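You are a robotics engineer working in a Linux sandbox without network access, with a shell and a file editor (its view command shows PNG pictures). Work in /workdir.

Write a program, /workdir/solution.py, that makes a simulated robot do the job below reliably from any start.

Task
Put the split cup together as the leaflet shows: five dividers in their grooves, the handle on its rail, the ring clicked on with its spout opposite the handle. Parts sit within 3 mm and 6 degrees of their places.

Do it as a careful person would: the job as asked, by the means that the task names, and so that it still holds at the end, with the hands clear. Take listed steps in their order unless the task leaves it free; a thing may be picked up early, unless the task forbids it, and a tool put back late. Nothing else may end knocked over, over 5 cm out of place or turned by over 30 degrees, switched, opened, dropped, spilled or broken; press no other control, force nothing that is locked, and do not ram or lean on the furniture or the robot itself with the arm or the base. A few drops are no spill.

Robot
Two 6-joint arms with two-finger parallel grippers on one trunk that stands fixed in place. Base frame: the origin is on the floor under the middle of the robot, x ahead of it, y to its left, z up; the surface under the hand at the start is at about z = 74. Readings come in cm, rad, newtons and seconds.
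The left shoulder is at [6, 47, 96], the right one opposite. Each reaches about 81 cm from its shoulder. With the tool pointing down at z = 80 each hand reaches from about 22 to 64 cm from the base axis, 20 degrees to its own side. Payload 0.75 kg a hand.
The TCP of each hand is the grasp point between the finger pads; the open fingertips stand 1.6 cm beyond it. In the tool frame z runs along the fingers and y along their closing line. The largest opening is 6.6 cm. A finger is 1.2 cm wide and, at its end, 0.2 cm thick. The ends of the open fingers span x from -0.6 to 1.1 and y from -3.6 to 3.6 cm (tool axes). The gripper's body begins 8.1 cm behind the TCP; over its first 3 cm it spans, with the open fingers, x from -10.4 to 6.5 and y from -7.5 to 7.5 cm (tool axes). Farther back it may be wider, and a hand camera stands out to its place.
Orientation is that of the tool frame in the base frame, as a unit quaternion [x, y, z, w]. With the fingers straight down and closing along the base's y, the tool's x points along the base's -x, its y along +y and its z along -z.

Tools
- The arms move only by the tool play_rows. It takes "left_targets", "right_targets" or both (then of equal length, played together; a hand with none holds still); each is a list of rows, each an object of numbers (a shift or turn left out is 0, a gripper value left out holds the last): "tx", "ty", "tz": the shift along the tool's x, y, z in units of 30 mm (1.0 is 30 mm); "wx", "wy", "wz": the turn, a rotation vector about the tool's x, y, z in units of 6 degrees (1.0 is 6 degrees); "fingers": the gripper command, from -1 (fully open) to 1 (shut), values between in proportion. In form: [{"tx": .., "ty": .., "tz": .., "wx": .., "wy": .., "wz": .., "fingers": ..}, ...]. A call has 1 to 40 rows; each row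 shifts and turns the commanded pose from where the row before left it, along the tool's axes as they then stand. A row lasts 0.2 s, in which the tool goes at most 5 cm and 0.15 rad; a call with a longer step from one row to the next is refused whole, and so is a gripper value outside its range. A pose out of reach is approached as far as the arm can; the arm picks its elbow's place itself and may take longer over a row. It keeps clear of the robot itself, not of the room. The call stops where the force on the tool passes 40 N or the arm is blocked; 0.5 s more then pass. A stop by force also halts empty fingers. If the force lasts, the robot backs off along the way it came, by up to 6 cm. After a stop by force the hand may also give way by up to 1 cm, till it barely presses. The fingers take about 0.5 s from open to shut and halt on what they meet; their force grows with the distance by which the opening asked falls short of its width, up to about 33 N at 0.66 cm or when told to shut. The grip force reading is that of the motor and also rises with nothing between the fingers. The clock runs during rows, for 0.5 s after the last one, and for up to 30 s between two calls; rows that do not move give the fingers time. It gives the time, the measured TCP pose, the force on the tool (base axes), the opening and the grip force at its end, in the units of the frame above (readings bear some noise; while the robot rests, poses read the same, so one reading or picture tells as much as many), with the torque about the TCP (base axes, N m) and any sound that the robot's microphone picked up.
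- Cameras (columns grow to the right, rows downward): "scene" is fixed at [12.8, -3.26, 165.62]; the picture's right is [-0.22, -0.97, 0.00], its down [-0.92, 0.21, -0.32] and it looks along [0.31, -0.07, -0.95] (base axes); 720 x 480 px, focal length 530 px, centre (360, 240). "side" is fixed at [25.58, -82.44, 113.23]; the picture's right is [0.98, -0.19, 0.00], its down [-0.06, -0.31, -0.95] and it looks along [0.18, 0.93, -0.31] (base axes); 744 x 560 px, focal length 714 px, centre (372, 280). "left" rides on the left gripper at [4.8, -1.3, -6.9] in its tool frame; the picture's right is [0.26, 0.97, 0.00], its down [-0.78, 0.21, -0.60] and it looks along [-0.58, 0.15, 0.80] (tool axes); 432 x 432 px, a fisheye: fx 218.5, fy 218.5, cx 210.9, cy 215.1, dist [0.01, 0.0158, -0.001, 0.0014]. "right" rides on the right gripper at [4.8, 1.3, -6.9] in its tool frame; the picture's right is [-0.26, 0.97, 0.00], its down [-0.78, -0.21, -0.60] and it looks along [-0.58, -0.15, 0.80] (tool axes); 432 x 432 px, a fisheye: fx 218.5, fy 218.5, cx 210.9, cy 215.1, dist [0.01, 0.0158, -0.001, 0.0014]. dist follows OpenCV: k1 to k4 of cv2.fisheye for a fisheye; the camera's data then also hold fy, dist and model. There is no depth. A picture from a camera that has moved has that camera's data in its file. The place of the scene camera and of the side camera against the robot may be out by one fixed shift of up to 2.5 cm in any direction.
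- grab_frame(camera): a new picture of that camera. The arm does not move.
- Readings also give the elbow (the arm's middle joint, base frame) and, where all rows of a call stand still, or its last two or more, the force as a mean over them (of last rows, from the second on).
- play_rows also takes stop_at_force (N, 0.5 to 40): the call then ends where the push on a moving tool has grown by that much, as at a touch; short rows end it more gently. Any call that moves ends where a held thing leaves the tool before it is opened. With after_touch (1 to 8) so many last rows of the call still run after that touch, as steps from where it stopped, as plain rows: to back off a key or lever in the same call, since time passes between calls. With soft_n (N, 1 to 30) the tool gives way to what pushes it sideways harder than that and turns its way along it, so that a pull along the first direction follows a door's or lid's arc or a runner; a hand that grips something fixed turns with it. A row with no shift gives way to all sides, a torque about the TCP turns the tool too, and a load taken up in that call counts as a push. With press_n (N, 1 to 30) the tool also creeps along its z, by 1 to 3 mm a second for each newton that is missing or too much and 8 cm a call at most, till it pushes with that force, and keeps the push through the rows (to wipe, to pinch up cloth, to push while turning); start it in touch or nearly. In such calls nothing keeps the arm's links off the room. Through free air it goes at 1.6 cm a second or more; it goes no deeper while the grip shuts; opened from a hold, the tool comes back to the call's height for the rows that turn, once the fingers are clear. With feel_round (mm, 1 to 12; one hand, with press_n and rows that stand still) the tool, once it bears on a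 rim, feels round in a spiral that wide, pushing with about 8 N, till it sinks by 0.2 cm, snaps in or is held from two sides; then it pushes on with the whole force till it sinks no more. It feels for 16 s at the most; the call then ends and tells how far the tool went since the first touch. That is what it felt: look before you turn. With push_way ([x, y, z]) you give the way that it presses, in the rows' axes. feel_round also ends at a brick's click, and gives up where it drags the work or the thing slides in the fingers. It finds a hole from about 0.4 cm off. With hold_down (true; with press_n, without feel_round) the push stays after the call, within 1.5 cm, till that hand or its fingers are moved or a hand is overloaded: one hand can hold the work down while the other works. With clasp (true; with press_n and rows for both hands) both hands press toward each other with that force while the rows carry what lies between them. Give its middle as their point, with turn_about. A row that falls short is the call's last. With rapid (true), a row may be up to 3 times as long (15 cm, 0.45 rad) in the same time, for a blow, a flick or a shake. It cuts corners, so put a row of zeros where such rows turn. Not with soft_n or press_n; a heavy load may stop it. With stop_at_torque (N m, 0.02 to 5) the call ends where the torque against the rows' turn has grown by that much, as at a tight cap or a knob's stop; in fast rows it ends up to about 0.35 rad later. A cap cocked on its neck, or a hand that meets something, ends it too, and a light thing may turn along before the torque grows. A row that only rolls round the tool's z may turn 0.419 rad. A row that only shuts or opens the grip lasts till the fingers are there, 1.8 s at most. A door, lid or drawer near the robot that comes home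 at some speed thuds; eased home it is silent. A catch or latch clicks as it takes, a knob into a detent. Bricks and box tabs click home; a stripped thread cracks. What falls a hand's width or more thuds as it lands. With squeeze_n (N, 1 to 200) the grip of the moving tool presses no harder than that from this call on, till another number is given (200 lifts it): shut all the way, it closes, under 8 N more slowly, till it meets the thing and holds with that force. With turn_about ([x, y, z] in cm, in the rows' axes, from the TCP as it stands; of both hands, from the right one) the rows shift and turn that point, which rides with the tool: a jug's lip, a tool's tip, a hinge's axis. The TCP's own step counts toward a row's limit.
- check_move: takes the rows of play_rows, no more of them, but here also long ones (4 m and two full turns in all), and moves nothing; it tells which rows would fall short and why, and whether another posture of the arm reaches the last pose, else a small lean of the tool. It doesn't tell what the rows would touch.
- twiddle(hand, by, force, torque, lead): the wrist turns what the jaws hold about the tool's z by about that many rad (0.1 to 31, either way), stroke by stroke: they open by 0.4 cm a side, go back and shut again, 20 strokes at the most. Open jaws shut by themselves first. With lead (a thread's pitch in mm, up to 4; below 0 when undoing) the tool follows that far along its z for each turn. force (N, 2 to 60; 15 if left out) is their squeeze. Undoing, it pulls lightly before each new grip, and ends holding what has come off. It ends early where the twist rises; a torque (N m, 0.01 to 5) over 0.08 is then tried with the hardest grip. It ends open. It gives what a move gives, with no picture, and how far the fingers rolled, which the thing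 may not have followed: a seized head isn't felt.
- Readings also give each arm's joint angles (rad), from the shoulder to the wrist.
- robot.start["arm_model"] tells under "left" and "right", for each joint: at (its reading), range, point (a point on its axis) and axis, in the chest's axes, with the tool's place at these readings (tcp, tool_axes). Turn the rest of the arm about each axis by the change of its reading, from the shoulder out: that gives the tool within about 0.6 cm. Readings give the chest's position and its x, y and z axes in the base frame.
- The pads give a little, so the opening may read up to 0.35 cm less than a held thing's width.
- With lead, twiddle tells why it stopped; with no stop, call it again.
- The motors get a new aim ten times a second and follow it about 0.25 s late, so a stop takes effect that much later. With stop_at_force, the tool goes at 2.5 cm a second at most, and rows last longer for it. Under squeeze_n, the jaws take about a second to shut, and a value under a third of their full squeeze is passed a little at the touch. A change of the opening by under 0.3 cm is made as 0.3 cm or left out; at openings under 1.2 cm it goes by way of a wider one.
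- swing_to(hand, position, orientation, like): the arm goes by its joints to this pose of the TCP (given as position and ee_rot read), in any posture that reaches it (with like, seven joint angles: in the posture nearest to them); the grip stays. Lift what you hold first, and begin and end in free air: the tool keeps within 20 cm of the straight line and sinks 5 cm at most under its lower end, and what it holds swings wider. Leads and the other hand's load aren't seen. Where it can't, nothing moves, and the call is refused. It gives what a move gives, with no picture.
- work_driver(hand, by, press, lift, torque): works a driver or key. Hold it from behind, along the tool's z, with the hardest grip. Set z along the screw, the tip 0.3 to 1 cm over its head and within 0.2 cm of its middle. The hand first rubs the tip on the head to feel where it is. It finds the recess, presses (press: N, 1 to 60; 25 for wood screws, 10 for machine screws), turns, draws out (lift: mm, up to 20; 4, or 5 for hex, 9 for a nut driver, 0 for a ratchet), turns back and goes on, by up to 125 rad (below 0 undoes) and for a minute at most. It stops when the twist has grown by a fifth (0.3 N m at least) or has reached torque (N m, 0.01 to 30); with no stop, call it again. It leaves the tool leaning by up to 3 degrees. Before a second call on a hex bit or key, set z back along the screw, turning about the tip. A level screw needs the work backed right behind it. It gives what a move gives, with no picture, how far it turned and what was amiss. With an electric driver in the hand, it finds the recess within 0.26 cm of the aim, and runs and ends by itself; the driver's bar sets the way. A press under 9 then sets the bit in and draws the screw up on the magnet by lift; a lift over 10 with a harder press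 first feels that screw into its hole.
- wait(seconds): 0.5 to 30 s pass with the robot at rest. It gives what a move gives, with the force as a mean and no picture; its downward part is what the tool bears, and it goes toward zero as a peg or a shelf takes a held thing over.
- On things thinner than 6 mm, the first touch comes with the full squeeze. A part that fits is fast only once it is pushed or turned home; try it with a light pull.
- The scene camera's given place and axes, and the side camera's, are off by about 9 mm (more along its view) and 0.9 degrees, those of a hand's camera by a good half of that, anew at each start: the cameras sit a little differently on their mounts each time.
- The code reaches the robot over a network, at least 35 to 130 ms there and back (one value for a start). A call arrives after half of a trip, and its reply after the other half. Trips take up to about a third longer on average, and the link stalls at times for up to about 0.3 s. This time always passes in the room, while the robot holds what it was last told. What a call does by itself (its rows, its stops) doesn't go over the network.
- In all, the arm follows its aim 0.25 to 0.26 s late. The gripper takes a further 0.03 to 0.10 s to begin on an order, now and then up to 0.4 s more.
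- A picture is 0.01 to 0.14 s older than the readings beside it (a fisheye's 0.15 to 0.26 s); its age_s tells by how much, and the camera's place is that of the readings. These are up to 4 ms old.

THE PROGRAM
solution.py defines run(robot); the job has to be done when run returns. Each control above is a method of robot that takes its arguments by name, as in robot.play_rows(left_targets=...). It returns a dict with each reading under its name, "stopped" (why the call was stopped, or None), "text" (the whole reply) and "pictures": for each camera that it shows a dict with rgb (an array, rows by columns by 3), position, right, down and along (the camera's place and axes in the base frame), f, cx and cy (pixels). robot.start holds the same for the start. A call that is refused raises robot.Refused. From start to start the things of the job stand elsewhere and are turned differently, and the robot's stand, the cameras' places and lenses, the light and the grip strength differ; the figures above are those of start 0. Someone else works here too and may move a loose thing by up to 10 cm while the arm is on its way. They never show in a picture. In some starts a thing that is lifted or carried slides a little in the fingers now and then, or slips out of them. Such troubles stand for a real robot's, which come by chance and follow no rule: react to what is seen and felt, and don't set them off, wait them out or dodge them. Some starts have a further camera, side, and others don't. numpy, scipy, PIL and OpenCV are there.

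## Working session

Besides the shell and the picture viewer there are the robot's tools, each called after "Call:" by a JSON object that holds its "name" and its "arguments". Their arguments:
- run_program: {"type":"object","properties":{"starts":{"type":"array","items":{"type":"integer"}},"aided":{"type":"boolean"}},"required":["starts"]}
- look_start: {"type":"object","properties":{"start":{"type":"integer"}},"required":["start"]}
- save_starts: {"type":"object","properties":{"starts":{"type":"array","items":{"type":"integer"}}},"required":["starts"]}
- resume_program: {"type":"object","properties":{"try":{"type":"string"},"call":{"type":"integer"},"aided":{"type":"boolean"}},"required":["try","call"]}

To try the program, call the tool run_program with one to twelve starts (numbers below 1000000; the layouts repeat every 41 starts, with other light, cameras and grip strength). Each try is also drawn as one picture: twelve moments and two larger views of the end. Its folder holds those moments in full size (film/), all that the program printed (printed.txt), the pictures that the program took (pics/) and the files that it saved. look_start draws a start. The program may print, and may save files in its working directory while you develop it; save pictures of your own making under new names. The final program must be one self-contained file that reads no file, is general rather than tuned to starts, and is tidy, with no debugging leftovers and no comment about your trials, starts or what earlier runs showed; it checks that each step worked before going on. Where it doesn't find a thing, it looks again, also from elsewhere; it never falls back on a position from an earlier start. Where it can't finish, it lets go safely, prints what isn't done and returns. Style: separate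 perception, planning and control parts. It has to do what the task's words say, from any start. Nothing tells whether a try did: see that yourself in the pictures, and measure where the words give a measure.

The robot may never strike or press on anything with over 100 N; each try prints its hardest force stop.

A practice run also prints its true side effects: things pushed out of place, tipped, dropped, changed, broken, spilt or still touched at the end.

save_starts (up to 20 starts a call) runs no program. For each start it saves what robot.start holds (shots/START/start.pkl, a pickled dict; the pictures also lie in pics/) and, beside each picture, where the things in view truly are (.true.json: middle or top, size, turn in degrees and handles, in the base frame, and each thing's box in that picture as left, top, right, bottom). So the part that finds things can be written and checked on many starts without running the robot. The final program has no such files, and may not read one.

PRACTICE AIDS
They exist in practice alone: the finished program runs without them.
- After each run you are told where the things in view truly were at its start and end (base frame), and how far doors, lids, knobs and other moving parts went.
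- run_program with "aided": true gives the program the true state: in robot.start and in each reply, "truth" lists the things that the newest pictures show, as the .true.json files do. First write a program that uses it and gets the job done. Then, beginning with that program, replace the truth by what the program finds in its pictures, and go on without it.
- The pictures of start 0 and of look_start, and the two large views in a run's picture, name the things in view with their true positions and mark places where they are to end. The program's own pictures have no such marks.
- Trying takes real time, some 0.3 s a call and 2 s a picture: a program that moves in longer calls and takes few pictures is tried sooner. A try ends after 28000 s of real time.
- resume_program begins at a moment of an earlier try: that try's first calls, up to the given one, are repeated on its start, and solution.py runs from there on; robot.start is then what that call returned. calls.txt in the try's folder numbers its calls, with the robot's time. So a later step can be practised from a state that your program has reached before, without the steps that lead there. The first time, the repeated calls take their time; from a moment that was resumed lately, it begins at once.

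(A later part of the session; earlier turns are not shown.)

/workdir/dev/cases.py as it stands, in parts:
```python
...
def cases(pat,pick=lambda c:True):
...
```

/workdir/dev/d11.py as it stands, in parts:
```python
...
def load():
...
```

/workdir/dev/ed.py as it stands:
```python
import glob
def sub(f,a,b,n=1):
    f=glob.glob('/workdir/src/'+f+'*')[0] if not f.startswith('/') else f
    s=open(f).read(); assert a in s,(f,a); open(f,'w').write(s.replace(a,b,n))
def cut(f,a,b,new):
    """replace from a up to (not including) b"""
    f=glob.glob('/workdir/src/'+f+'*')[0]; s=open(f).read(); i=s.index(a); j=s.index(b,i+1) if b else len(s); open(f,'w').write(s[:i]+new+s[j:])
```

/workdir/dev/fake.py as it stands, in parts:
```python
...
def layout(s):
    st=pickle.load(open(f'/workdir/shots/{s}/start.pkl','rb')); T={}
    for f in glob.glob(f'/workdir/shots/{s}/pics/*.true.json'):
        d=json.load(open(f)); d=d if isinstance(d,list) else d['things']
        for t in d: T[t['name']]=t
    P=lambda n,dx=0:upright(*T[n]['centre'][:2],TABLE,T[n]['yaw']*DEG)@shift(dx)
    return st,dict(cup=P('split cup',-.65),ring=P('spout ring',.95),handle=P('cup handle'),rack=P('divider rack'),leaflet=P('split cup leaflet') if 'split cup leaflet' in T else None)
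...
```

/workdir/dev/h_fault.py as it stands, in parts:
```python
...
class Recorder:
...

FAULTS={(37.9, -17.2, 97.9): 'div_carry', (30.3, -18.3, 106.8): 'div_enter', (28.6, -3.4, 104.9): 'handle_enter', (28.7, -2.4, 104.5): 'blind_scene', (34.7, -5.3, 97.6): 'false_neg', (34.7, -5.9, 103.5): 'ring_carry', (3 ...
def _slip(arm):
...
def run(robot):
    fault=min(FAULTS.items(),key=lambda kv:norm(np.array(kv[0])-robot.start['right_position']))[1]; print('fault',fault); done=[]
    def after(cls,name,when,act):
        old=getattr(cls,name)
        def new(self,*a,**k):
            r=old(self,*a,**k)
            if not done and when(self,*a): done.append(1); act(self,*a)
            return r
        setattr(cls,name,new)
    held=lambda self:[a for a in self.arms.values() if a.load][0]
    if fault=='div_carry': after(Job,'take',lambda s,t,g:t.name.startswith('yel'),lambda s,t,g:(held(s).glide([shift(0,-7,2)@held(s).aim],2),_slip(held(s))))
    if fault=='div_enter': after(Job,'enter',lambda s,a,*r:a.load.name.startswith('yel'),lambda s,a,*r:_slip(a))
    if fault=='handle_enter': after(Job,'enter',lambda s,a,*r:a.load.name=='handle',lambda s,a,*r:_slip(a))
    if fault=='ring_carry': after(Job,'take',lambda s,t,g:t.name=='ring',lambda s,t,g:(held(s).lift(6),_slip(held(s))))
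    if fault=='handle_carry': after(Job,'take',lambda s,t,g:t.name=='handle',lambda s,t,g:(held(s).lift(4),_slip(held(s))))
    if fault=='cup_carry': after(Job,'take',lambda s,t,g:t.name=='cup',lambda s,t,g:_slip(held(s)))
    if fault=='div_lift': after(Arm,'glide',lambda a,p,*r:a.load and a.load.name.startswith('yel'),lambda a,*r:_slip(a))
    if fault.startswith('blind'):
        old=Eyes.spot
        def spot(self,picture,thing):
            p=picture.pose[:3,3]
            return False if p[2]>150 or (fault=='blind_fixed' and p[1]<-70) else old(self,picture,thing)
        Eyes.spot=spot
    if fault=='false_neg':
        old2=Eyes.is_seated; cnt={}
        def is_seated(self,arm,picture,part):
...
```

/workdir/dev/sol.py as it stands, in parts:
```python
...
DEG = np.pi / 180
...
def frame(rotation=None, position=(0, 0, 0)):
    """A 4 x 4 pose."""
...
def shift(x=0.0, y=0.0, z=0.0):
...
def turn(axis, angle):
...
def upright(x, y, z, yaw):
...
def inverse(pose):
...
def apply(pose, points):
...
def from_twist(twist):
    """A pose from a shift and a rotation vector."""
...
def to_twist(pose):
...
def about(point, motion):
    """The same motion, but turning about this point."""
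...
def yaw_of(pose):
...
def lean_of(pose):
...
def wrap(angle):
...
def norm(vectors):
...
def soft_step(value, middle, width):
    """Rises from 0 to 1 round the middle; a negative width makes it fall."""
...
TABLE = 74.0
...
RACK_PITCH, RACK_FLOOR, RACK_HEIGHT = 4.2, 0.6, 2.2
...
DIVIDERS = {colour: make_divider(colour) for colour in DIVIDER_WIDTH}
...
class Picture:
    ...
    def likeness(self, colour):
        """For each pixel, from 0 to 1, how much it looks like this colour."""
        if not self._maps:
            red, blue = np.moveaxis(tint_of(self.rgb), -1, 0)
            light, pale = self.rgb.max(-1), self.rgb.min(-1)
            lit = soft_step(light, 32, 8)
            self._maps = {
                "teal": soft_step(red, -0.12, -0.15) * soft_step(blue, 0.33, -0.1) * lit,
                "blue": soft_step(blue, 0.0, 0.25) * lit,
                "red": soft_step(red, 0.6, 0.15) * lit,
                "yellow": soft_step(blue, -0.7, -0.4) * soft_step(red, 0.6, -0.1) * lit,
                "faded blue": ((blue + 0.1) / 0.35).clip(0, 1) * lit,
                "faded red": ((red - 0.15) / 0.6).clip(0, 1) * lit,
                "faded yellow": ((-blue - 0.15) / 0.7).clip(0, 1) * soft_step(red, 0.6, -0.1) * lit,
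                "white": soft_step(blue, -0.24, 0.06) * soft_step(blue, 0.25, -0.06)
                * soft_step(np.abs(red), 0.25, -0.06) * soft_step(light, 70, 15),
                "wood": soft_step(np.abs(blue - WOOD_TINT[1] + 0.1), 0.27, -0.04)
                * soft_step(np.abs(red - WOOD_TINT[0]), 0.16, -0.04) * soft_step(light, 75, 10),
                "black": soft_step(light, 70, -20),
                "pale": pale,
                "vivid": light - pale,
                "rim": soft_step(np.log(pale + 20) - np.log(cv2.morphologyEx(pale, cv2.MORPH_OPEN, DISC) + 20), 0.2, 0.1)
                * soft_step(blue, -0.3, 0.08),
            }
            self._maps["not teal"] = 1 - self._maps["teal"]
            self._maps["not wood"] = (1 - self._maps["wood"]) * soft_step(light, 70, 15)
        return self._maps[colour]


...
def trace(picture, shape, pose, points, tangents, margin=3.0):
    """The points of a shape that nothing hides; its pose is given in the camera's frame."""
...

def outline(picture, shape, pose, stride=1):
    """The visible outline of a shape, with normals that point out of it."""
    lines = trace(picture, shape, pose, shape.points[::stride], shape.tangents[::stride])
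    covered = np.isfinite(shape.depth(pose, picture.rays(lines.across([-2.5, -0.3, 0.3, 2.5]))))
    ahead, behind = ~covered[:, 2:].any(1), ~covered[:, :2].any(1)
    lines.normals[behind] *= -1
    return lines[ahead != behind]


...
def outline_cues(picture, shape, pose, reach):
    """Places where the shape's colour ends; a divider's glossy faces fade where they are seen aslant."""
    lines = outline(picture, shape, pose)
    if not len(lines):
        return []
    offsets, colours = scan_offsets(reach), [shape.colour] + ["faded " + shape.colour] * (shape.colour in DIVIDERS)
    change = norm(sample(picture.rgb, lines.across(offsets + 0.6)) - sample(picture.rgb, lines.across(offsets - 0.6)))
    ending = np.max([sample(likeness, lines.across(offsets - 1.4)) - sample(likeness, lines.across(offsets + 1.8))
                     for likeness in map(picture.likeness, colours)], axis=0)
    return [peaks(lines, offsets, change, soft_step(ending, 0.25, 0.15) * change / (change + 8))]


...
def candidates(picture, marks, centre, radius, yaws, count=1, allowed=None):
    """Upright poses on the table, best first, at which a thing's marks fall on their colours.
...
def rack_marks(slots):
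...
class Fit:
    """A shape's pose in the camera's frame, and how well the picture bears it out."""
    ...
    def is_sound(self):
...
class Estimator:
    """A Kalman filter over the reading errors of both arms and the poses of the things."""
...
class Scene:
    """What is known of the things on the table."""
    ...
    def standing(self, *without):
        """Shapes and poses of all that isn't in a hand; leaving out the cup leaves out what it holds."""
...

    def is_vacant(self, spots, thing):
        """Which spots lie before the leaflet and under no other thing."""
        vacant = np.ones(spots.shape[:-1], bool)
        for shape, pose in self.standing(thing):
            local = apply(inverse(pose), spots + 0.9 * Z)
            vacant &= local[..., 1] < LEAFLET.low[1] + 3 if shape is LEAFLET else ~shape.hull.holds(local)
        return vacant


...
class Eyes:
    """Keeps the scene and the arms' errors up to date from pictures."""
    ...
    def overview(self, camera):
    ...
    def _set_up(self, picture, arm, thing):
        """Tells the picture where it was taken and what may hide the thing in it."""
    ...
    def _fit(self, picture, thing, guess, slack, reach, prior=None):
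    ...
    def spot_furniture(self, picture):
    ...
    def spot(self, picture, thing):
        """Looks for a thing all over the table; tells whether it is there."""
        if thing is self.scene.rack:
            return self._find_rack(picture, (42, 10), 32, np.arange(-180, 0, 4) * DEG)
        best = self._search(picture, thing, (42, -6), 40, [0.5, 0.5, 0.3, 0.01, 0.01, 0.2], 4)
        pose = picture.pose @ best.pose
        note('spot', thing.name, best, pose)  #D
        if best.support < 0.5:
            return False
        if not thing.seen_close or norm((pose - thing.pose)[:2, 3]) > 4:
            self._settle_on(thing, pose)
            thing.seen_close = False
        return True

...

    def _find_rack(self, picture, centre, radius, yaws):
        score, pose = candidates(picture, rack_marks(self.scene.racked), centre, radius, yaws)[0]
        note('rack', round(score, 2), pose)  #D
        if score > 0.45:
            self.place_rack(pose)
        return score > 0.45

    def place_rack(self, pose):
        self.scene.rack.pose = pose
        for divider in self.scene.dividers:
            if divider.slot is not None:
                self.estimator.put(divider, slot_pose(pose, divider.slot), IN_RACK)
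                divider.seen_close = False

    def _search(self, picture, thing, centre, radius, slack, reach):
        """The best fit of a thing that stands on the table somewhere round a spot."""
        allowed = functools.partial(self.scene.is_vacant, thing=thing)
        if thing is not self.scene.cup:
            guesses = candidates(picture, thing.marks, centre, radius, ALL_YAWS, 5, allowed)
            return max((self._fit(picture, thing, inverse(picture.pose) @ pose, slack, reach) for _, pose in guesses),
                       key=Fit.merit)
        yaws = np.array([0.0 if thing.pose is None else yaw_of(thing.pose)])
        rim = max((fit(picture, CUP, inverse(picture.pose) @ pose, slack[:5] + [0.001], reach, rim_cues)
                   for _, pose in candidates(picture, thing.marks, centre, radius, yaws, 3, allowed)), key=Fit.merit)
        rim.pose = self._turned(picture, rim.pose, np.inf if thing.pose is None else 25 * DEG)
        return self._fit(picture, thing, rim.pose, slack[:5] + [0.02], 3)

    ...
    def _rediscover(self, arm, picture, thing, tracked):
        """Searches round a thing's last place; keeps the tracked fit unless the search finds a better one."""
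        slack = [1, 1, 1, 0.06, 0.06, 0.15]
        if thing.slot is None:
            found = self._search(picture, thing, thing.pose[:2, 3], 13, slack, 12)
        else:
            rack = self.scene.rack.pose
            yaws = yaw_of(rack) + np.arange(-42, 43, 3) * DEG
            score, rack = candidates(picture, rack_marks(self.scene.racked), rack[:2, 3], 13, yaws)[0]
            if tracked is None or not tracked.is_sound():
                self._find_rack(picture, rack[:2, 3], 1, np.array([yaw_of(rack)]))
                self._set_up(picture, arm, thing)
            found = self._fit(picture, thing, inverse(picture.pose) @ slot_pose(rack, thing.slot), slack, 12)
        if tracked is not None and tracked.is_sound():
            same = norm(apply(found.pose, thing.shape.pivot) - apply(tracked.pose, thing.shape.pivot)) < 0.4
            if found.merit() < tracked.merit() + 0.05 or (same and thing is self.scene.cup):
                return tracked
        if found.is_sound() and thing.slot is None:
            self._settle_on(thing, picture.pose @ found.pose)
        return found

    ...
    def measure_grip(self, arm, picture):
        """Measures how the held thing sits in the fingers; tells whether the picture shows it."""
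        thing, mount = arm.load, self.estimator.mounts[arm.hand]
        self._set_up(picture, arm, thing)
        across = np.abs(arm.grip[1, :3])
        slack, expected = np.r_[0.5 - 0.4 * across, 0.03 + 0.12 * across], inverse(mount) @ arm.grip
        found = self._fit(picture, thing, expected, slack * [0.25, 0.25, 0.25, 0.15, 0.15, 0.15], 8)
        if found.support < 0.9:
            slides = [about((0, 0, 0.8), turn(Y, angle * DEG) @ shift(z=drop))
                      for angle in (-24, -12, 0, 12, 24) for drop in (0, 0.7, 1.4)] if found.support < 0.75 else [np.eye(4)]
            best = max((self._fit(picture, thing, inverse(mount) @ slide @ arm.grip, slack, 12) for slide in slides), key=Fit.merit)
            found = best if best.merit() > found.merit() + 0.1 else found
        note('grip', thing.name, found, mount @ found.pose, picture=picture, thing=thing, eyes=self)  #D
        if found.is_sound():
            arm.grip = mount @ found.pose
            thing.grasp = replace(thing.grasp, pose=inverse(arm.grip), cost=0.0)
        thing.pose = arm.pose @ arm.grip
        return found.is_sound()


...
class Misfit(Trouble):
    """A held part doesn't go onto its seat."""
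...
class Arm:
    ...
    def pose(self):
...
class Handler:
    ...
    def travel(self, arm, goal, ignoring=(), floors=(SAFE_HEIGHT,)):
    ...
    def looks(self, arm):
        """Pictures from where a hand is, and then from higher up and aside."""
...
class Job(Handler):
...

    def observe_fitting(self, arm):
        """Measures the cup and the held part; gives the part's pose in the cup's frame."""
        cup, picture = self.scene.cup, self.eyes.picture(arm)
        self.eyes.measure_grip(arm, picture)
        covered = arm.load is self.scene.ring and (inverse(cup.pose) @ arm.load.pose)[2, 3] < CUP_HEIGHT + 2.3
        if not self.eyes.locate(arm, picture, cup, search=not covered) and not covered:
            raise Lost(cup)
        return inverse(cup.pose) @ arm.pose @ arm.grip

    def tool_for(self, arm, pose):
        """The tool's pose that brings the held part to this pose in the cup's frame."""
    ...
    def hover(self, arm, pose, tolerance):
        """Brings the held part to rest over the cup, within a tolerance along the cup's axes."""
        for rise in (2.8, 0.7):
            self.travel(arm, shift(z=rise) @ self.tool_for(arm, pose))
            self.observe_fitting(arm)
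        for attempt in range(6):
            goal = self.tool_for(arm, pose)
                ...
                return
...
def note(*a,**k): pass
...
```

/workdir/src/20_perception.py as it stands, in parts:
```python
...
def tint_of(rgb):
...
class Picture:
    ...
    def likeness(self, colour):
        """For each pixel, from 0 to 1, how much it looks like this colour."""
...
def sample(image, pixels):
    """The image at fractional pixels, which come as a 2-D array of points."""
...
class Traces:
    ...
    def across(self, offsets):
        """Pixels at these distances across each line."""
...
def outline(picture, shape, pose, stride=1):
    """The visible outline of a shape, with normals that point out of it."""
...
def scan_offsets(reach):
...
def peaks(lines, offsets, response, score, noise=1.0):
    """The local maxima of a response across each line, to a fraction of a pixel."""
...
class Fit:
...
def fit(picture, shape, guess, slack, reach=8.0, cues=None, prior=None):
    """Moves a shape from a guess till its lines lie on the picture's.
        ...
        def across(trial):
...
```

View /workdir/view/a.png

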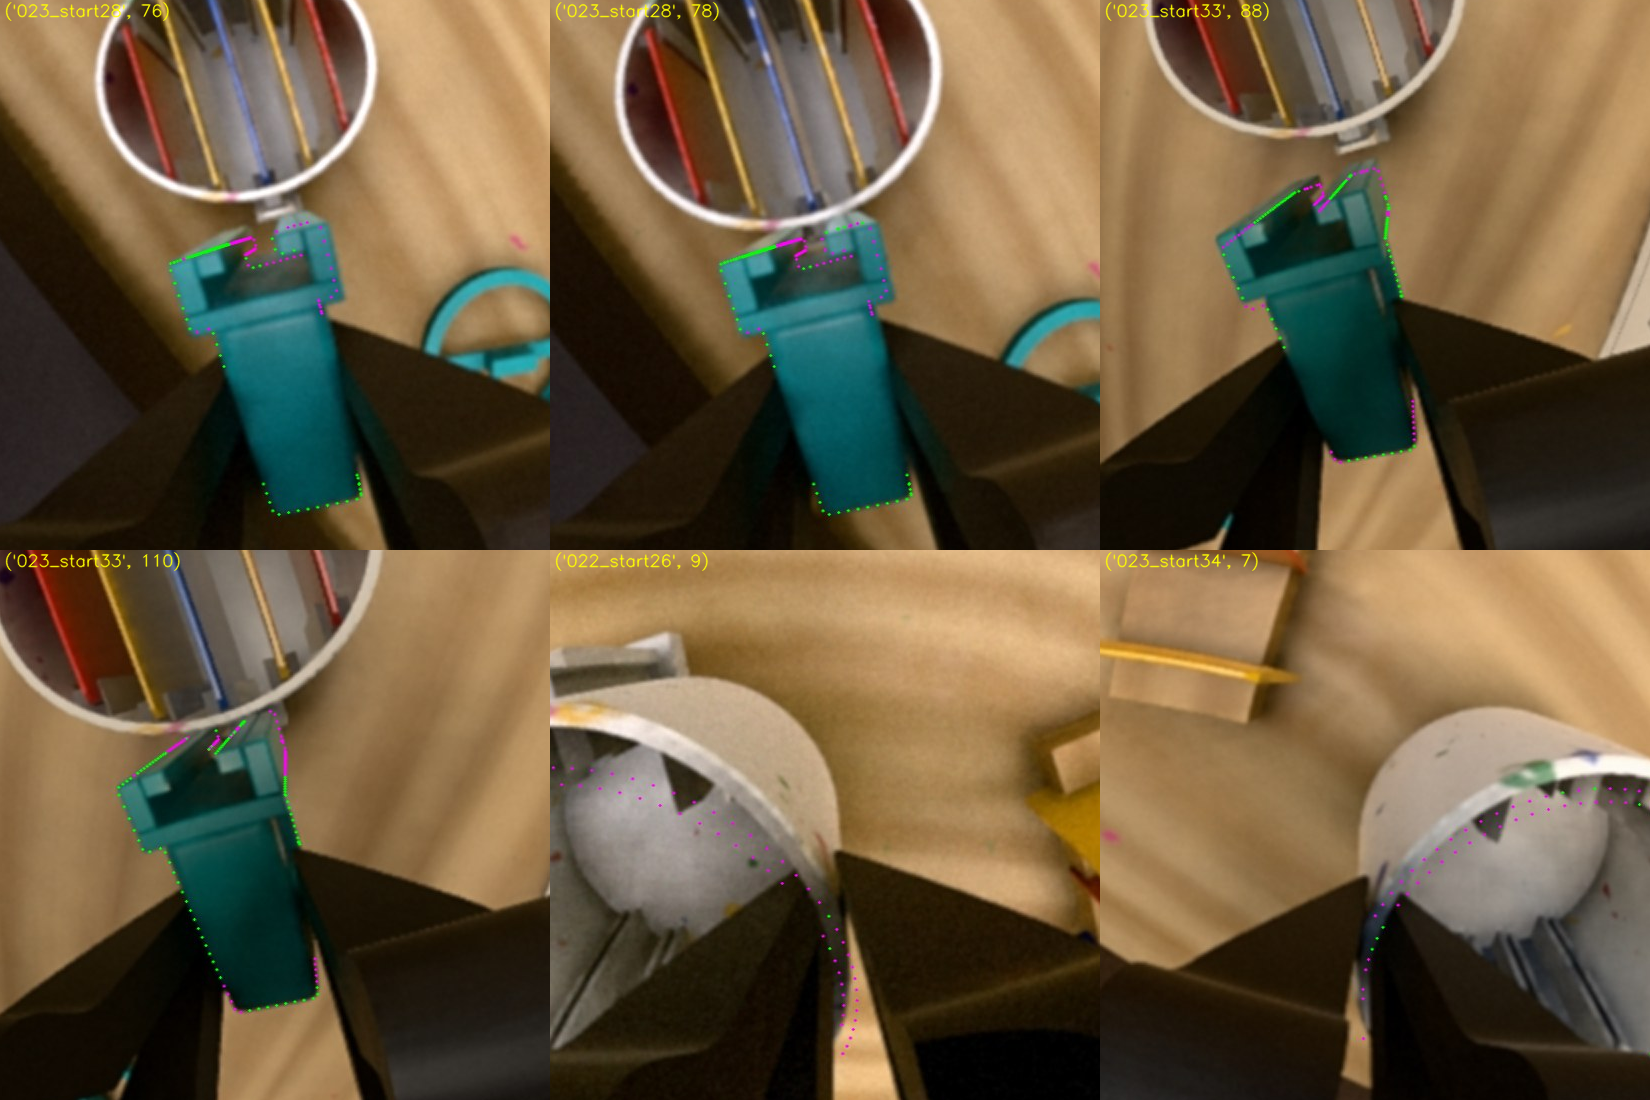

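```bash
cd /workdir/dev; cat > t.py <<'EOF'
from cases import *
np.set_printoptions(precision=2,suppress=True,linewidth=170)
import collections
def faint(p,s,pose,reach,weigh):
    p.likeness('red'); key='faint'+s.colour
    if key not in p._maps:
        red,blue=np.moveaxis(tint_of(p.rgb),-1,0); lit=soft_step(p.rgb.max(-1),32,8)
        p._maps[key]=((0.17-red)/0.4).clip(0,1)*soft_step(blue, 0.33, -0.1)*lit
    lines=outline(p,s,pose)
    if not len(lines): return []
    if weigh:
        _,idx=np.unique(np.round(lines.pixels/2.5),axis=0,return_index=True); lines=lines[idx]
    offsets=scan_offsets(reach)
    change = norm(sample(p.rgb, lines.across(offsets + 0.6)) - sample(p.rgb, lines.across(offsets - 0.6)))
    ending=np.max([sample(l, lines.across(offsets - 1.4)) - sample(l, lines.across(offsets + 1.8)) for l in (p._maps[key],p.likeness(s.colour))],axis=0)
    return [peaks(lines, offsets, change, soft_step(ending, 0.25, 0.15) * change / (change + 8))]
R=collections.defaultdict(list); rng=np.random.default_rng(0); ims=[]
prev=None
allc=list((c['run'],c['n'],c['rec'],c['fit'],c['shape']) for d in sorted(glob.glob('/workdir/runs/02[23]*')) for c in [dict(x,run=d.split('/')[-1]) for x in pickle.load(open(d+'/rec.pkl','rb'))[2]] if c['shape']=='CUP' and c['kind']=='locate')
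cupfit={(r,rec):f for r,n,rec,f,s in allc}; recs={}
for c,p,s,cues in cases('02[23]*',lambda c:c['kind']=='grip' and c['shape']=='HANDLE'):
    if (c['run'],c['rec']) not in cupfit: continue
    if c['run'] not in recs: recs={c['run']:pickle.load(open('/workdir/runs/'+c['run']+'/rec.pkl','rb'))[1]}
    T={t['name']:t for t in recs[c['run']][c['rec']][1]['truth']}
    if 'cup handle' not in T or 'split cup' not in T: continue
    cu=T['split cup']; h=T['cup handle']
    true=apply(inverse(upright(*cu['centre'][:2],74,cu['yaw']*DEG)@shift(-0.65)),np.array(h['centre'],float))
    slack=np.array([.5,.1,.5,.03,.15,.03]); out=[]
    g=c['fit']@about(s.pivot,from_twist(rng.normal(size=6)*slack*0.2))
    for j,cue in enumerate((cues,lambda p,po,r:faint(p,s,po,r,0),lambda p,po,r:faint(p,s,po,r,1))):
        f=fit(p,s,g,slack,10,cue); rel=inverse(cupfit[c['run'],c['rec']])@f.pose
        R[j].append([f.support,f.count,*(apply(rel,s.pivot)-true),lean_of(rel)/DEG-h['tilt']])
        if (c['run'],c['n']) in (('023_start28',76),('023_start28',78),('023_start33',88),('023_start33',110)): print(c['run'],c['n'],j,np.array(R[j][-1]))
for k,v in R.items():
    v=np.array(v); print(k,len(v),'sd',v.std(0))
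    for q in (0,2,10,50,90,98,100): print('  ',q,np.nanpercentile(v,q,axis=0))
EOF
python3 t.py
```

```text
023_start28 76 0 [  0.54 109.     0.47   0.1   -0.28   2.15]
023_start28 76 1 [ 0.84 96.    0.29  0.11 -0.11 -0.03]
023_start28 76 2 [ 0.89 78.    0.29  0.12 -0.11  0.04]
023_start28 78 0 [ 0.47 47.    0.24  0.08 -0.21 -1.35]
023_start28 78 1 [  0.89 101.     0.12   0.11  -0.08   1.42]
023_start28 78 2 [ 0.86 76.    0.13  0.1  -0.1   1.29]
023_start33 88 0 [ 0.65 88.    0.49 -0.28 -0.29  0.7 ]
023_start33 88 1 [  0.92 150.     0.28  -0.22  -0.09  -1.22]
023_start33 88 2 [ 0.91 97.    0.28 -0.23 -0.1  -1.24]
023_start33 110 0 [ 0.57 88.    0.34 -0.12 -0.17  2.42]
023_start33 110 1 [  0.7  107.     0.34  -0.12  -0.17   2.27]
023_start33 110 2 [ 0.83 87.    0.22 -0.1  -0.1  -0.8 ]
0 144 sd [ 0.11 37.65  0.09  0.14  0.11  1.08]
   0 [ 0.44 47.   -0.01 -0.36 -0.4  -3.21]
   2 [ 0.57 69.16  0.01 -0.29 -0.32 -2.44]
   10 [ 0.72 86.6   0.06 -0.18 -0.22 -1.13]
   50 [  0.91 124.     0.14  -0.06  -0.08  -0.39]
   90 [  0.99 195.2    0.26   0.18   0.05   0.79]
   98 [  1.   221.     0.35   0.24   0.16   2.63]
   100 [  1.   237.     0.49   0.28   0.26   3.98]
1 144 sd [ 0.07 37.69  0.08  0.13  0.11  0.93]
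   0 [ 0.64 66.   -0.01 -0.35 -0.39 -3.24]
   2 [ 0.73 74.    0.01 -0.26 -0.35 -2.43]
   10 [ 0.81 93.6   0.06 -0.17 -0.21 -1.25]
   50 [  0.94 129.5    0.14  -0.05  -0.08  -0.5 ]
   90 [  0.99 204.7    0.26   0.18   0.05   0.65]
   98 [  1.   228.28   0.32   0.23   0.16   1.62]
   100 [  1.   246.     0.35   0.28   0.26   4.01]
2 144 sd [ 0.07 13.73  0.07  0.13  0.11  0.83]
   0 [ 0.66 55.   -0.01 -0.33 -0.4  -3.4 ]
   2 [ 0.75 58.86  0.01 -0.29 -0.34 -2.47]
   10 [ 0.82 66.3   0.06 -0.17 -0.21 -1.22]
   50 [ 0.94 87.    0.14 -0.06 -0.08 -0.43]
   90 [  0.99 103.7    0.25   0.18   0.04   0.59]
   98 [  1.   109.14   0.31   0.23   0.16   1.31]
   100 [  1.   116.     0.34   0.28   0.26   2.2 ]
```

```bash
cd /workdir/dev; cp sol.py sol_old.py; cat > e.py <<'EOF'
from ed import *
sub('20','''                "faded blue":''','''                "faded teal": ((0.17 - red) / 0.4).clip(0, 1) * soft_step(blue, 0.33, -0.1) * lit,
                "faded blue":''')
sub('20','''    """Places where the shape's colour ends; a divider's glossy faces fade where they are seen aslant."""''','''    """Places where the shape's colour ends; the glossy parts fade where they are seen aslant."""''')
sub('20','''["faded " + shape.colour] * (shape.colour in DIVIDERS)''','''["faded " + shape.colour] * (shape.colour != "black")''')
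sub('20','''def outline(picture, shape, pose, stride=1):
    """The visible outline of a shape, with normals that point out of it."""
    lines = trace(picture, shape, pose, shape.points[::stride], shape.tangents[::stride])''','''def outline(picture, shape, pose):
    """The visible outline of a shape, thinned where its points crowd, with normals that point out of it."""
    lines = trace(picture, shape, pose, shape.points, shape.tangents)''')
sub('20','''    return lines[ahead != behind]
''','''    lines = lines[ahead != behind]
    return lines[np.unique(np.round(lines.pixels / 2), axis=0, return_index=True)[1]]
''')
EOF
grep -n "outline(" ../src/*.py; python3 e.py; python3 build.py; cat > t.py <<'EOF'
from cases import *
import sol_old as O
np.set_printoptions(precision=2,suppress=True,linewidth=170)
import collections
R=collections.defaultdict(list); rng=np.random.default_rng(0)
for c,p,s,cues in cases('023*',lambda c:c['shape']!='CUP' and (c['shape'] not in DIVIDERS or c['kind']=='locate')):
    slack=np.array([.5,.1,.5,.03,.15,.03]) if c['kind']=='grip' else np.array([.4,.4,.2,.02,.02,.05]); out=[]
    g=c['fit']@about(s.pivot,from_twist(rng.normal(size=6)*slack*0.3))
    def old(p,po,r):
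        lines=O.outline(p,s,po)
        if not len(lines): return []
        offsets=scan_offsets(r); l=p.likeness(s.colour)
        change = norm(sample(p.rgb, lines.across(offsets + 0.6)) - sample(p.rgb, lines.across(offsets - 0.6)))
        return [peaks(lines, offsets, change, soft_step(sample(l, lines.across(offsets - 1.4)) - sample(l, lines.across(offsets + 1.8)), 0.25, 0.15) * change / (change + 8))]
    for cue in (old,cues):
        f=fit(p,s,g,slack,10,cue); t=to_twist(inverse(c['fit']@shift(*s.pivot))@f.pose@shift(*s.pivot))
        out+=[f.support,f.count,norm(t[:3]),norm(t[3:])/DEG]
    R[c['kind'],c['shape']].append(out)
for k,v in R.items():
    v=np.array(v); print(k,len(v))
    for q in (0,5,50,95,100): print('  ',q,np.nanpercentile(v,q,axis=0))
EOF
python3 t.py; grep -l "shots" *.py
```

```text
../src/20_perception.py:143:def outline(picture, shape, pose, stride=1):
../src/20_perception.py:178:    lines = outline(picture, shape, pose)
../src/20_perception.py:357:def table_outline(picture):
../src/35_scene.py:166:        self.scene.table = table_outline(picture)
('locate', 'RING') 36
   0 [  0.92 413.     0.     0.04   0.88 268.     0.     0.05]
   5 [  0.92 430.75   0.     0.05   0.9  270.25   0.     0.06]
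   50 [  0.96 638.5    0.01   0.18   0.95 332.     0.01   0.21]
   95 [  0.98 694.5    0.02   0.39   0.98 361.25   0.03   0.48]
   100 [  0.99 710.     0.02   0.45   0.99 362.     0.03   0.52]
('locate', 'HANDLE') 50
   0 [ 0.44 70.    0.    0.05  0.45 59.    0.    0.06]
   5 [ 0.56 79.8   0.    0.07  0.72 73.25  0.01  0.1 ]
   50 [  0.83 159.5    0.03   0.23   0.91 103.5    0.03   0.28]
   95 [  0.99 240.1    0.1    0.84   1.   154.     0.1    0.89]
   100 [  1.   279.     0.44   0.93   1.   158.     0.43   1.06]
('locate', 'blue') 41
   0 [ 0.53 60.    0.    0.05  0.58 47.    0.01  0.02]
   5 [ 0.64 74.    0.01  0.07  0.63 54.    0.01  0.05]
   50 [ 0.76 88.    0.04  0.18  0.77 71.    0.04  0.21]
   95 [  0.96 105.     0.1    0.56   0.94  85.     0.11   0.98]
   100 [  0.96 111.     0.12   0.73   0.95  92.     0.13   1.57]
('locate', 'yellow') 48
   0 [ 0.54 65.    0.    0.02  0.61 62.    0.01  0.04]
   5 [ 0.63 67.    0.01  0.07  0.63 65.05  0.01  0.07]
   50 [ 0.82 88.5   0.05  0.23  0.84 78.    0.06  0.25]
   95 [  0.95 103.     0.13   0.69   0.94  88.65   0.13   0.67]
   100 [  0.96 105.     0.16   0.99   0.97  90.     0.16   0.97]
('locate', 'red') 56
   0 [ 0.62 59.    0.    0.02  0.75 56.    0.    0.03]
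   5 [ 0.68 60.    0.01  0.09  0.84 61.75  0.02  0.05]
   50 [ 0.86 78.5   0.07  0.24  0.94 75.    0.06  0.25]
   95 [ 0.98 97.5   0.18  0.67  1.   85.25  0.19  0.65]
   100 [  1.   127.     0.29   0.82   1.    92.     0.27   1.08]
('grip', 'HANDLE') 83
   0 [ 0.4  40.    0.    0.03  0.49 40.    0.    0.03]
   5 [ 0.57 72.1   0.    0.05  0.72 64.2   0.    0.06]
   50 [  0.84 122.     0.01   0.35   0.9   94.     0.01   0.3 ]
   95 [  0.99 207.6    0.17   3.2    0.99 122.7    0.06   1.17]
   100 [  0.99 222.     0.28   4.79   1.   159.     0.38   4.09]
('grip', 'RING') 60
   0 [  0.87 289.     0.     0.03   0.85 199.     0.     0.03]
   5 [  0.88 303.95   0.     0.04   0.87 204.85   0.     0.04]
   50 [  0.92 321.5    0.     0.1    0.91 220.5    0.01   0.12]
   95 [  0.96 342.05   0.01   0.41   0.95 236.     0.01   0.36]
   100 [  0.97 349.     0.03   0.82   0.96 238.     0.04   0.85]
f4.py
fake.py
t5.py
tab.py
```

```bash
cd /workdir/dev; cat t5.py | head -40; cat > e.py <<'EOF'
from ed import *
sub('35','''    def is_vacant(self, spots, thing):
        """Which spots lie before the leaflet and under no other thing."""
        vacant = np.ones(spots.shape[:-1], bool)
        for shape, pose in self.standing(thing):''','''    def is_vacant(self, spots, things):
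        """Which spots lie before the leaflet and under nothing but these things."""
        vacant = np.ones(spots.shape[:-1], bool)
        for shape, pose in self.standing(*things):''')
sub('35','functools.partial(self.scene.is_vacant, thing=thing)','functools.partial(self.scene.is_vacant, things=[thing])')
sub('35','''        if thing is self.scene.rack:
            return self._find_rack(picture, (42, 10), 32, np.arange(-180, 0, 4) * DEG)
''','''        if thing is self.scene.rack:
            pose = self._search_rack(picture, thing.pose, 13, 42) if thing.pose is not None else None
            pose = self._search_rack(picture, upright(42, 10, TABLE, -90 * DEG), 32, 90) if pose is None else pose
            if pose is not None:
                self.place_rack(pose)
            return pose is not None
''')
cut('35','''    def _find_rack(self''','''    def place_rack''','''    def _search_rack(self, picture, guess, radius, degrees):
        """The rack's pose within this distance and turn of a guess, as its dividers show it; or None."""
        scene, yaws = self.scene, yaw_of(guess) + np.arange(-degrees, degrees + 1, 3) * DEG
        feet = [(x, RACK_PITCH * slot, 0) for _, slot in scene.racked for x in (-2, 0, 2)]

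        def merit(found):
            score, pose = found
            taken = ~scene.is_vacant(apply(pose, feet), [scene.rack] + scene.dividers)
            return score - 0.5 * taken.mean() - 0.1 * norm((pose - guess)[:2, 3]) / radius

        best = max(candidates(picture, rack_marks(scene.racked), guess[:2, 3], radius, yaws, 8), key=merit)
        note('rack', round(best[0], 2), round(merit(best), 2), best[1])  #D
        return best[1] if merit(best) > 0.4 else None

''')
cut('35','''            rack = self.scene.rack.pose
            yaws = yaw_of(rack)''','''            found = self._fit(picture, thing, inverse(picture.pose) @ slot_pose''','''            rack = self._search_rack(picture, self.scene.rack.pose, 13, 42)
            if rack is None:
                rack = self.scene.rack.pose
            elif tracked is None or not tracked.is_sound():
                self.place_rack(rack)
                self._set_up(picture, arm, thing)
''')
cut('35','''            slides = [about((0, 0, 0.8)''','''            found = best if''','''            slides = [arm.grip] if found.support > 0.75 else [
                about((0, 0, 0.8), turn(Y, angle * DEG)) @ arm.grip @ shift(z=-drop)
                for angle in (-24, -12, 0, 12, 24) for drop in (0, 0.7, 1.4, 2.1, 2.7)]
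            best = max((self._fit(picture, thing, inverse(mount) @ slid, slack, 12) for slid in slides), key=Fit.merit)
''')
sub('60','''    def observe_fitting(self, arm):
        """Measures the cup and the held part; gives the part's pose in the cup's frame."""
        cup, picture = self.scene.cup, self.eyes.picture(arm)
        self.eyes.measure_grip(arm, picture)
''','''    def observe_fitting(self, arm, after_carrying=False):
        """Measures the cup and the held part; gives the part's pose in the cup's frame."""
        cup = self.scene.cup
        for picture in self.looks(arm):
            if self.eyes.measure_grip(arm, picture) or not after_carrying:
                break
        else:
            raise Misfit("the %s can't be made out in the fingers" % arm.load.name)
''')
sub('60','''            self.travel(arm, shift(z=rise) @ self.tool_for(arm, pose))
            self.observe_fitting(arm)''','''            self.travel(arm, shift(z=rise) @ self.tool_for(arm, pose))
            self.observe_fitting(arm, after_carrying=rise > 1)''')
EOF
python3 e.py; python3 build.py; grep -n "_find_rack\|is_vacant" sol.py
```

```text
from t2 import *
import json
def truth(st):
    out={}
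    for f in glob.glob(f'../shots/{st}/pics/*.true.json'):
        for t in json.load(open(f))['things']: out[t['name']]=t
    return out
if __name__=='__main__':
  ims=[]
  for st,log,tr in load():
    if 'split cup leaflet' not in truth(st) or len(ims)>3: continue
    p=fixed([l for l in log if l['tag']=='scene'][0]['pic']); t=truth(st)['split cup leaflet']; T=upright(*t['centre'][:2],74,t['yaw']*DEG); print(st,t)
    c=candidates(p,CUP_MARKS,(42,-4),42,7,count=1)[0][1]; d=c[:3,3]-pose_of(tr['split cup'])[:3,3]
    im=np.clip(p.rgb,0,255).astype(np.uint8).copy()
    for ty,col in ((0,(255,0,0)),(5,(0,255,0)),(9.65,(0,0,255))):
        pts=p.project(apply(inverse(p.pose)@shift(*d)@T,[(-21,-9.65,0),(21,-9.65,0),(21,ty,26.5),(-21,ty,26.5)]))
        cv2.polylines(im,[pts.astype(np.int32)],True,col,1)
    ims.append(im[:300])
  sheet(ims,2,'../view/a.png')
  L=[(st,truth(st).get('split cup leaflet')) for st in range(40)]; print([(st,t['centre'][:2],t['yaw']) for st,t in L if t])
964:    def is_vacant(self, spots, things):
1070:            taken = ~scene.is_vacant(apply(pose, feet), [scene.rack] + scene.dividers)
1086:        allowed = functools.partial(self.scene.is_vacant, things=[thing])
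```

```bash
cd /workdir/dev; cat > survey.py <<'EOF'
import pickle,glob,sys,sol
from sol import *
np.set_printoptions(precision=2,suppress=True,linewidth=170)
LOG=[]; sol.note=lambda *a,**k:LOG.append(a)
class R:
    def grab_frame(s,camera): return s.reply
seen=set()
for d in sorted(glob.glob('/workdir/runs/'+sys.argv[1])):
    st=d.split('start')[1]
    if st in seen: continue
    seen.add(st)
    start,REC,C=pickle.load(open(d+'/rec.pkl','rb')); r=R(); r.start=start
    r.reply=[x for n,x in REC if n=='grab_frame' and 'scene' in x['pictures']][0]; T={t['name']:t for t in r.reply['truth']}
    sc=Scene(); e=Eyes(r,sc,Estimator([sc.cup]+sc.parts)); p=e.overview('scene'); e.spot_furniture(p); out=[]
    for t,k in ((sc.rack,'divider rack'),(sc.cup,'split cup'),(sc.ring,'spout ring'),(sc.handle,'cup handle')):
        LOG.clear(); ok=e.spot(p,t)
        s=LOG[-1][1:3] if t is sc.rack else (round(LOG[-1][2].support,2),LOG[-1][2].count)
        out.append(f"{t.name} {s} "+(f"{norm(t.pose[:2,3]-T[k]['centre'][:2]):.1f} {wrap(yaw_of(t.pose)-T[k]['yaw']*DEG)/DEG:.0f}" if ok else 'MISSED'))
    print(st,' | '.join(out))
EOF
python3 survey.py '02[1-4]*'; grep -h " rack 0" ../runs/02[1-3]*/log.txt | awk '{print $3}' | sort -n | awk '{a[NR]=$1} END{print NR,a[1],a[2],a[3],a[int(NR*.05)],a[int(NR*.2)],a[int(NR*.5)]}'
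```

```text
235 0.56 0.60 0.61 0.66 0.73 0.82Traceback (most recent call last):
  File "/workdir/dev/survey.py", line 18, in <module>
    out.append(f"{t.name} {s} "+(f"{norm(t.pose[:2,3]-T[k]['centre'][:2]):.1f} {wrap(yaw_of(t.pose)-T[k]['yaw']*DEG)/DEG:.0f}" if ok else 'MISSED'))
                                                      ~^^^
KeyError: 'divider rack'
```

```bash
cd /workdir/dev; sed -i "s/(sc.rack,'divider rack')/(sc.rack,'blue divider')/; s/T={t\['name'\]:t for t in r.reply\['truth'\]}/T={t['name']:t for t in start['truth']+r.reply['truth']}/" survey.py; python3 survey.py '02[1-4]*'
```

```text
0 rack (0.88, np.float64(0.87)) 1.1 1 | cup (0.97, 257) 1.2 -0 | ring (0.8, 194) 0.7 1 | handle (0.97, 59) 0.9 0
10 rack (0.74, np.float64(0.73)) 3.1 -2 | cup (0.98, 256) 3.0 -1 | ring (0.98, 221) 2.7 -1 | handle (0.8, 45) 3.0 1
11 rack (0.78, np.float64(0.71)) 1.3 -1 | cup (1.0, 208) 1.3 0 | ring (0.92, 255) 0.8 -1 | handle (0.91, 61) 0.7 -0
13 rack (0.95, np.float64(0.9)) 1.4 1 | cup (1.0, 209) 1.5 -0 | ring (0.99, 265) 0.6 0 | handle (0.94, 58) 0.8 1
2 rack (0.73, np.float64(0.69)) 1.7 -1 | cup (0.99, 207) 2.2 1 | ring (0.98, 214) 1.1 -0 | handle (0.89, 39) 1.7 1
24 rack (0.69, np.float64(0.66)) 2.8 -1 | cup (1.0, 209) 2.7 1 | ring (0.96, 308) 4.2 1 | handle (0.97, 69) 3.3 0
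3 rack (0.71, np.float64(0.66)) 2.4 0 | cup (0.97, 202) 2.5 -2 | ring (0.91, 215) 2.3 -0 | handle (0.95, 54) 2.4 3
4 rack (0.65, np.float64(0.59)) 0.3 0 | cup (1.0, 209) 1.4 -1 | ring (0.97, 253) 0.7 -0 | handle (0.87, 53) 0.5 0
6 rack (0.73, np.float64(0.72)) 1.6 0 | cup (1.0, 208) 2.2 2 | ring (0.97, 194) 1.6 -1 | handle (0.95, 39) 1.4 1
7 rack (0.77, np.float64(0.74)) 1.3 1 | cup (0.97, 244) 0.9 -0 | ring (0.98, 229) 1.5 0 | handle (0.98, 54) 1.3 -2
8 rack (0.77, np.float64(0.76)) 1.1 1 | cup (1.0, 208) 1.8 2 | ring (0.98, 280) 0.8 1 | handle (0.97, 73) 1.5 1
9 rack (0.94, np.float64(0.92)) 0.9 0 | cup (0.96, 248) 0.7 0 | ring (0.96, 215) 0.5 0 | handle (0.93, 56) 1.2 1
14 rack (0.97, np.float64(0.95)) 1.2 -3 | cup (0.99, 207) 0.9 -1 | ring (0.97, 287) 1.2 -0 | handle (0.89, 64) 1.3 -1
15 rack (0.88, np.float64(0.84)) 1.1 -1 | cup (0.9, 222) 2.3 111 | ring (0.99, 198) 2.0 1 | handle (1.0, 52) 2.0 -1
17 rack (0.95, np.float64(0.88)) 1.6 0 | cup (0.99, 207) 2.3 -1 | ring (0.94, 188) 2.9 -0 | handle (1.0, 45) 1.9 0
18 rack (0.57, np.float64(0.54)) 1.7 -1 | cup (1.0, 209) 1.9 3 | ring (0.97, 236) 0.6 0 | handle (0.9, 47) 1.3 -1
19 rack (0.89, np.float64(0.86)) 0.2 -1 | cup (0.97, 260) 0.4 -1 | ring (0.98, 198) 1.1 -0 | handle (0.96, 55) 0.4 1
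20 rack (0.78, np.float64(0.74)) 1.1 -1 | cup (0.96, 248) 0.2 25 | ring (0.98, 289) 1.4 -0 | handle (0.96, 66) 0.5 0
21 rack (0.96, np.float64(0.94)) 2.8 -2 | cup (1.0, 209) 2.8 -1 | ring (0.96, 240) 2.1 -0 | handle (0.98, 59) 3.0 1
22 rack (0.6, np.float64(0.56)) 2.6 0 | cup (1.0, 208) 3.3 -1 | ring (0.88, 181) 4.0 -1 | handle (0.92, 48) 3.2 -0
23 rack (0.93, np.float64(0.9)) 1.1 1 | cup (0.95, 246) 1.0 16 | ring (0.99, 217) 1.2 1 | handle (0.98, 51) 1.8 -1
25 rack (0.83, np.float64(0.77)) 2.8 -1 | cup (0.99, 206) 3.6 132 | ring (0.93, 195) 3.0 0 | handle (0.9, 47) 3.0 -0
26 rack (0.81, np.float64(0.8)) 1.8 0 | cup (1.0, 209) 2.1 -1 | ring (0.94, 229) 1.5 -1 | handle (1.0, 71) 1.4 -1
27 rack (0.9, np.float64(0.88)) 1.2 -1 | cup (0.99, 206) 2.1 -2 | ring (0.96, 239) 0.9 -1 | handle (0.92, 54) 1.6 -1
28 rack (0.88, np.float64(0.86)) 2.2 -1 | cup (1.0, 208) 1.4 4 | ring (0.98, 243) 1.4 -0 | handle (0.84, 46) 2.0 2
29 rack (0.93, np.float64(0.9)) 2.5 -1 | cup (0.99, 207) 2.5 -3 | ring (0.97, 229) 3.4 -0 | handle (0.96, 53) 2.4 -1
30 rack (0.72, np.float64(0.7)) 2.7 -2 | cup (0.99, 207) 2.6 0 | ring (0.95, 225) 3.1 1 | handle (0.85, 41) 2.8 -1
31 rack (0.87, np.float64(0.81)) 0.4 1 | cup (0.99, 264) 0.1 -1 | ring (0.97, 201) 0.1 0 | handle (1.0, 48) 0.9 -0
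32 rack (0.63, np.float64(0.6)) 0.4 0 | cup (1.0, 209) 0.6 0 | ring (0.98, 232) 0.5 -1 | handle (0.91, 48) 0.6 -1
33 rack (0.85, np.float64(0.81)) 2.1 1 | cup (0.98, 263) 1.6 -0 | ring (0.97, 203) 2.2 -0 | handle (0.91, 42) 2.2 -2
34 rack (0.94, np.float64(0.9)) 2.5 1 | cup (0.92, 229) 3.1 1 | ring (0.98, 185) 3.2 0 | handle (0.91, 40) 2.5 -0
35 rack (0.94, np.float64(0.93)) 2.5 -1 | cup (0.96, 248) 1.8 -0 | ring (0.97, 289) 1.9 1 | handle (0.99, 73) 2.0 2
36 rack (0.77, np.float64(0.74)) 2.6 1 | cup (1.0, 209) 3.0 2 | ring (0.96, 248) 3.5 0 | handle (0.91, 53) 2.8 -1
37 rack (0.72, np.float64(0.67)) 1.4 -2 | cup (1.0, 209) 1.7 -1 | ring (0.98, 245) 1.1 -1 | handle (0.92, 54) 1.3 -1
1 rack (0.82, np.float64(0.8)) 1.7 0 | cup (0.98, 205) 1.5 1 | ring (0.99, 227) 1.5 -0 | handle (0.92, 44) 1.6 2
5 rack (0.85, np.float64(0.81)) 2.0 0 | cup (0.99, 206) 2.0 -0 | ring (0.97, 244) 3.3 1 | handle (0.85, 47) 2.3 -2
```

```bash
cd /workdir/dev; python3 - <<'EOF'
import pickle,re
keys={}
for s,f in ((4,'false_neg'),(7,'div_lift'),(10,'cup_late'),(11,'rack_late'),(12,'handle_moved'),(13,'cup_at_ring'),(15,'cup_at_handle'),(16,'rack_mid')):
    st=pickle.load(open(f'/workdir/shots/{s}/start.pkl','rb')); keys[tuple(round(v,1) for v in st['right_position'])]=f
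s=open('h_fault.py').read()
s=re.sub(r'FAULTS=.*',lambda m:'FAULTS=%r'%keys,s)
s=s.replace("    if fault.startswith('blind'):",'''    def bump(job,thing,dx,dy,a):
        note('INJECT belief',thing.name); p=shift(dx,dy)@thing.pose@turn(Z,a*DEG)
        if thing is job.scene.rack:
            for d in job.scene.dividers:
                if d.slot is not None: d.pose=p@inverse(thing.pose)@d.pose
        thing.pose=p
    if fault=='cup_late': after(Job,'take',lambda s,t,g:t.is_divider and not s.scene.racked,lambda s,t,g:bump(s,s.scene.cup,7,-6,20))
    if fault=='rack_late': after(Job,'fit_divider',lambda s,g:len(s.scene.racked)==1,lambda s,g:bump(s,s.scene.rack,-3,9,20))
    if fault=='rack_mid': after(Job,'fit_divider',lambda s,g:len(s.scene.racked)==3,lambda s,g:bump(s,s.scene.rack,8,5,-20))
    if fault=='handle_moved': after(Job,'fit_divider',lambda s,g:not s.scene.racked,lambda s,g:bump(s,s.scene.handle,-5,-8,25))
    if fault=='cup_at_ring': after(Job,'take',lambda s,t,g:t.name=='ring' and g.for_fitting,lambda s,t,g:bump(s,s.scene.cup,6,-7,-20))
    if fault=='cup_at_handle': after(Job,'take',lambda s,t,g:t.name=='handle' and g.for_fitting,lambda s,t,g:bump(s,s.scene.cup,5,8,20))
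    if fault.startswith('blind'):''')
open('h_fault.py','w').write(s)
EOF
python3 build.py h_fault.py
```

```text
(no output)
```

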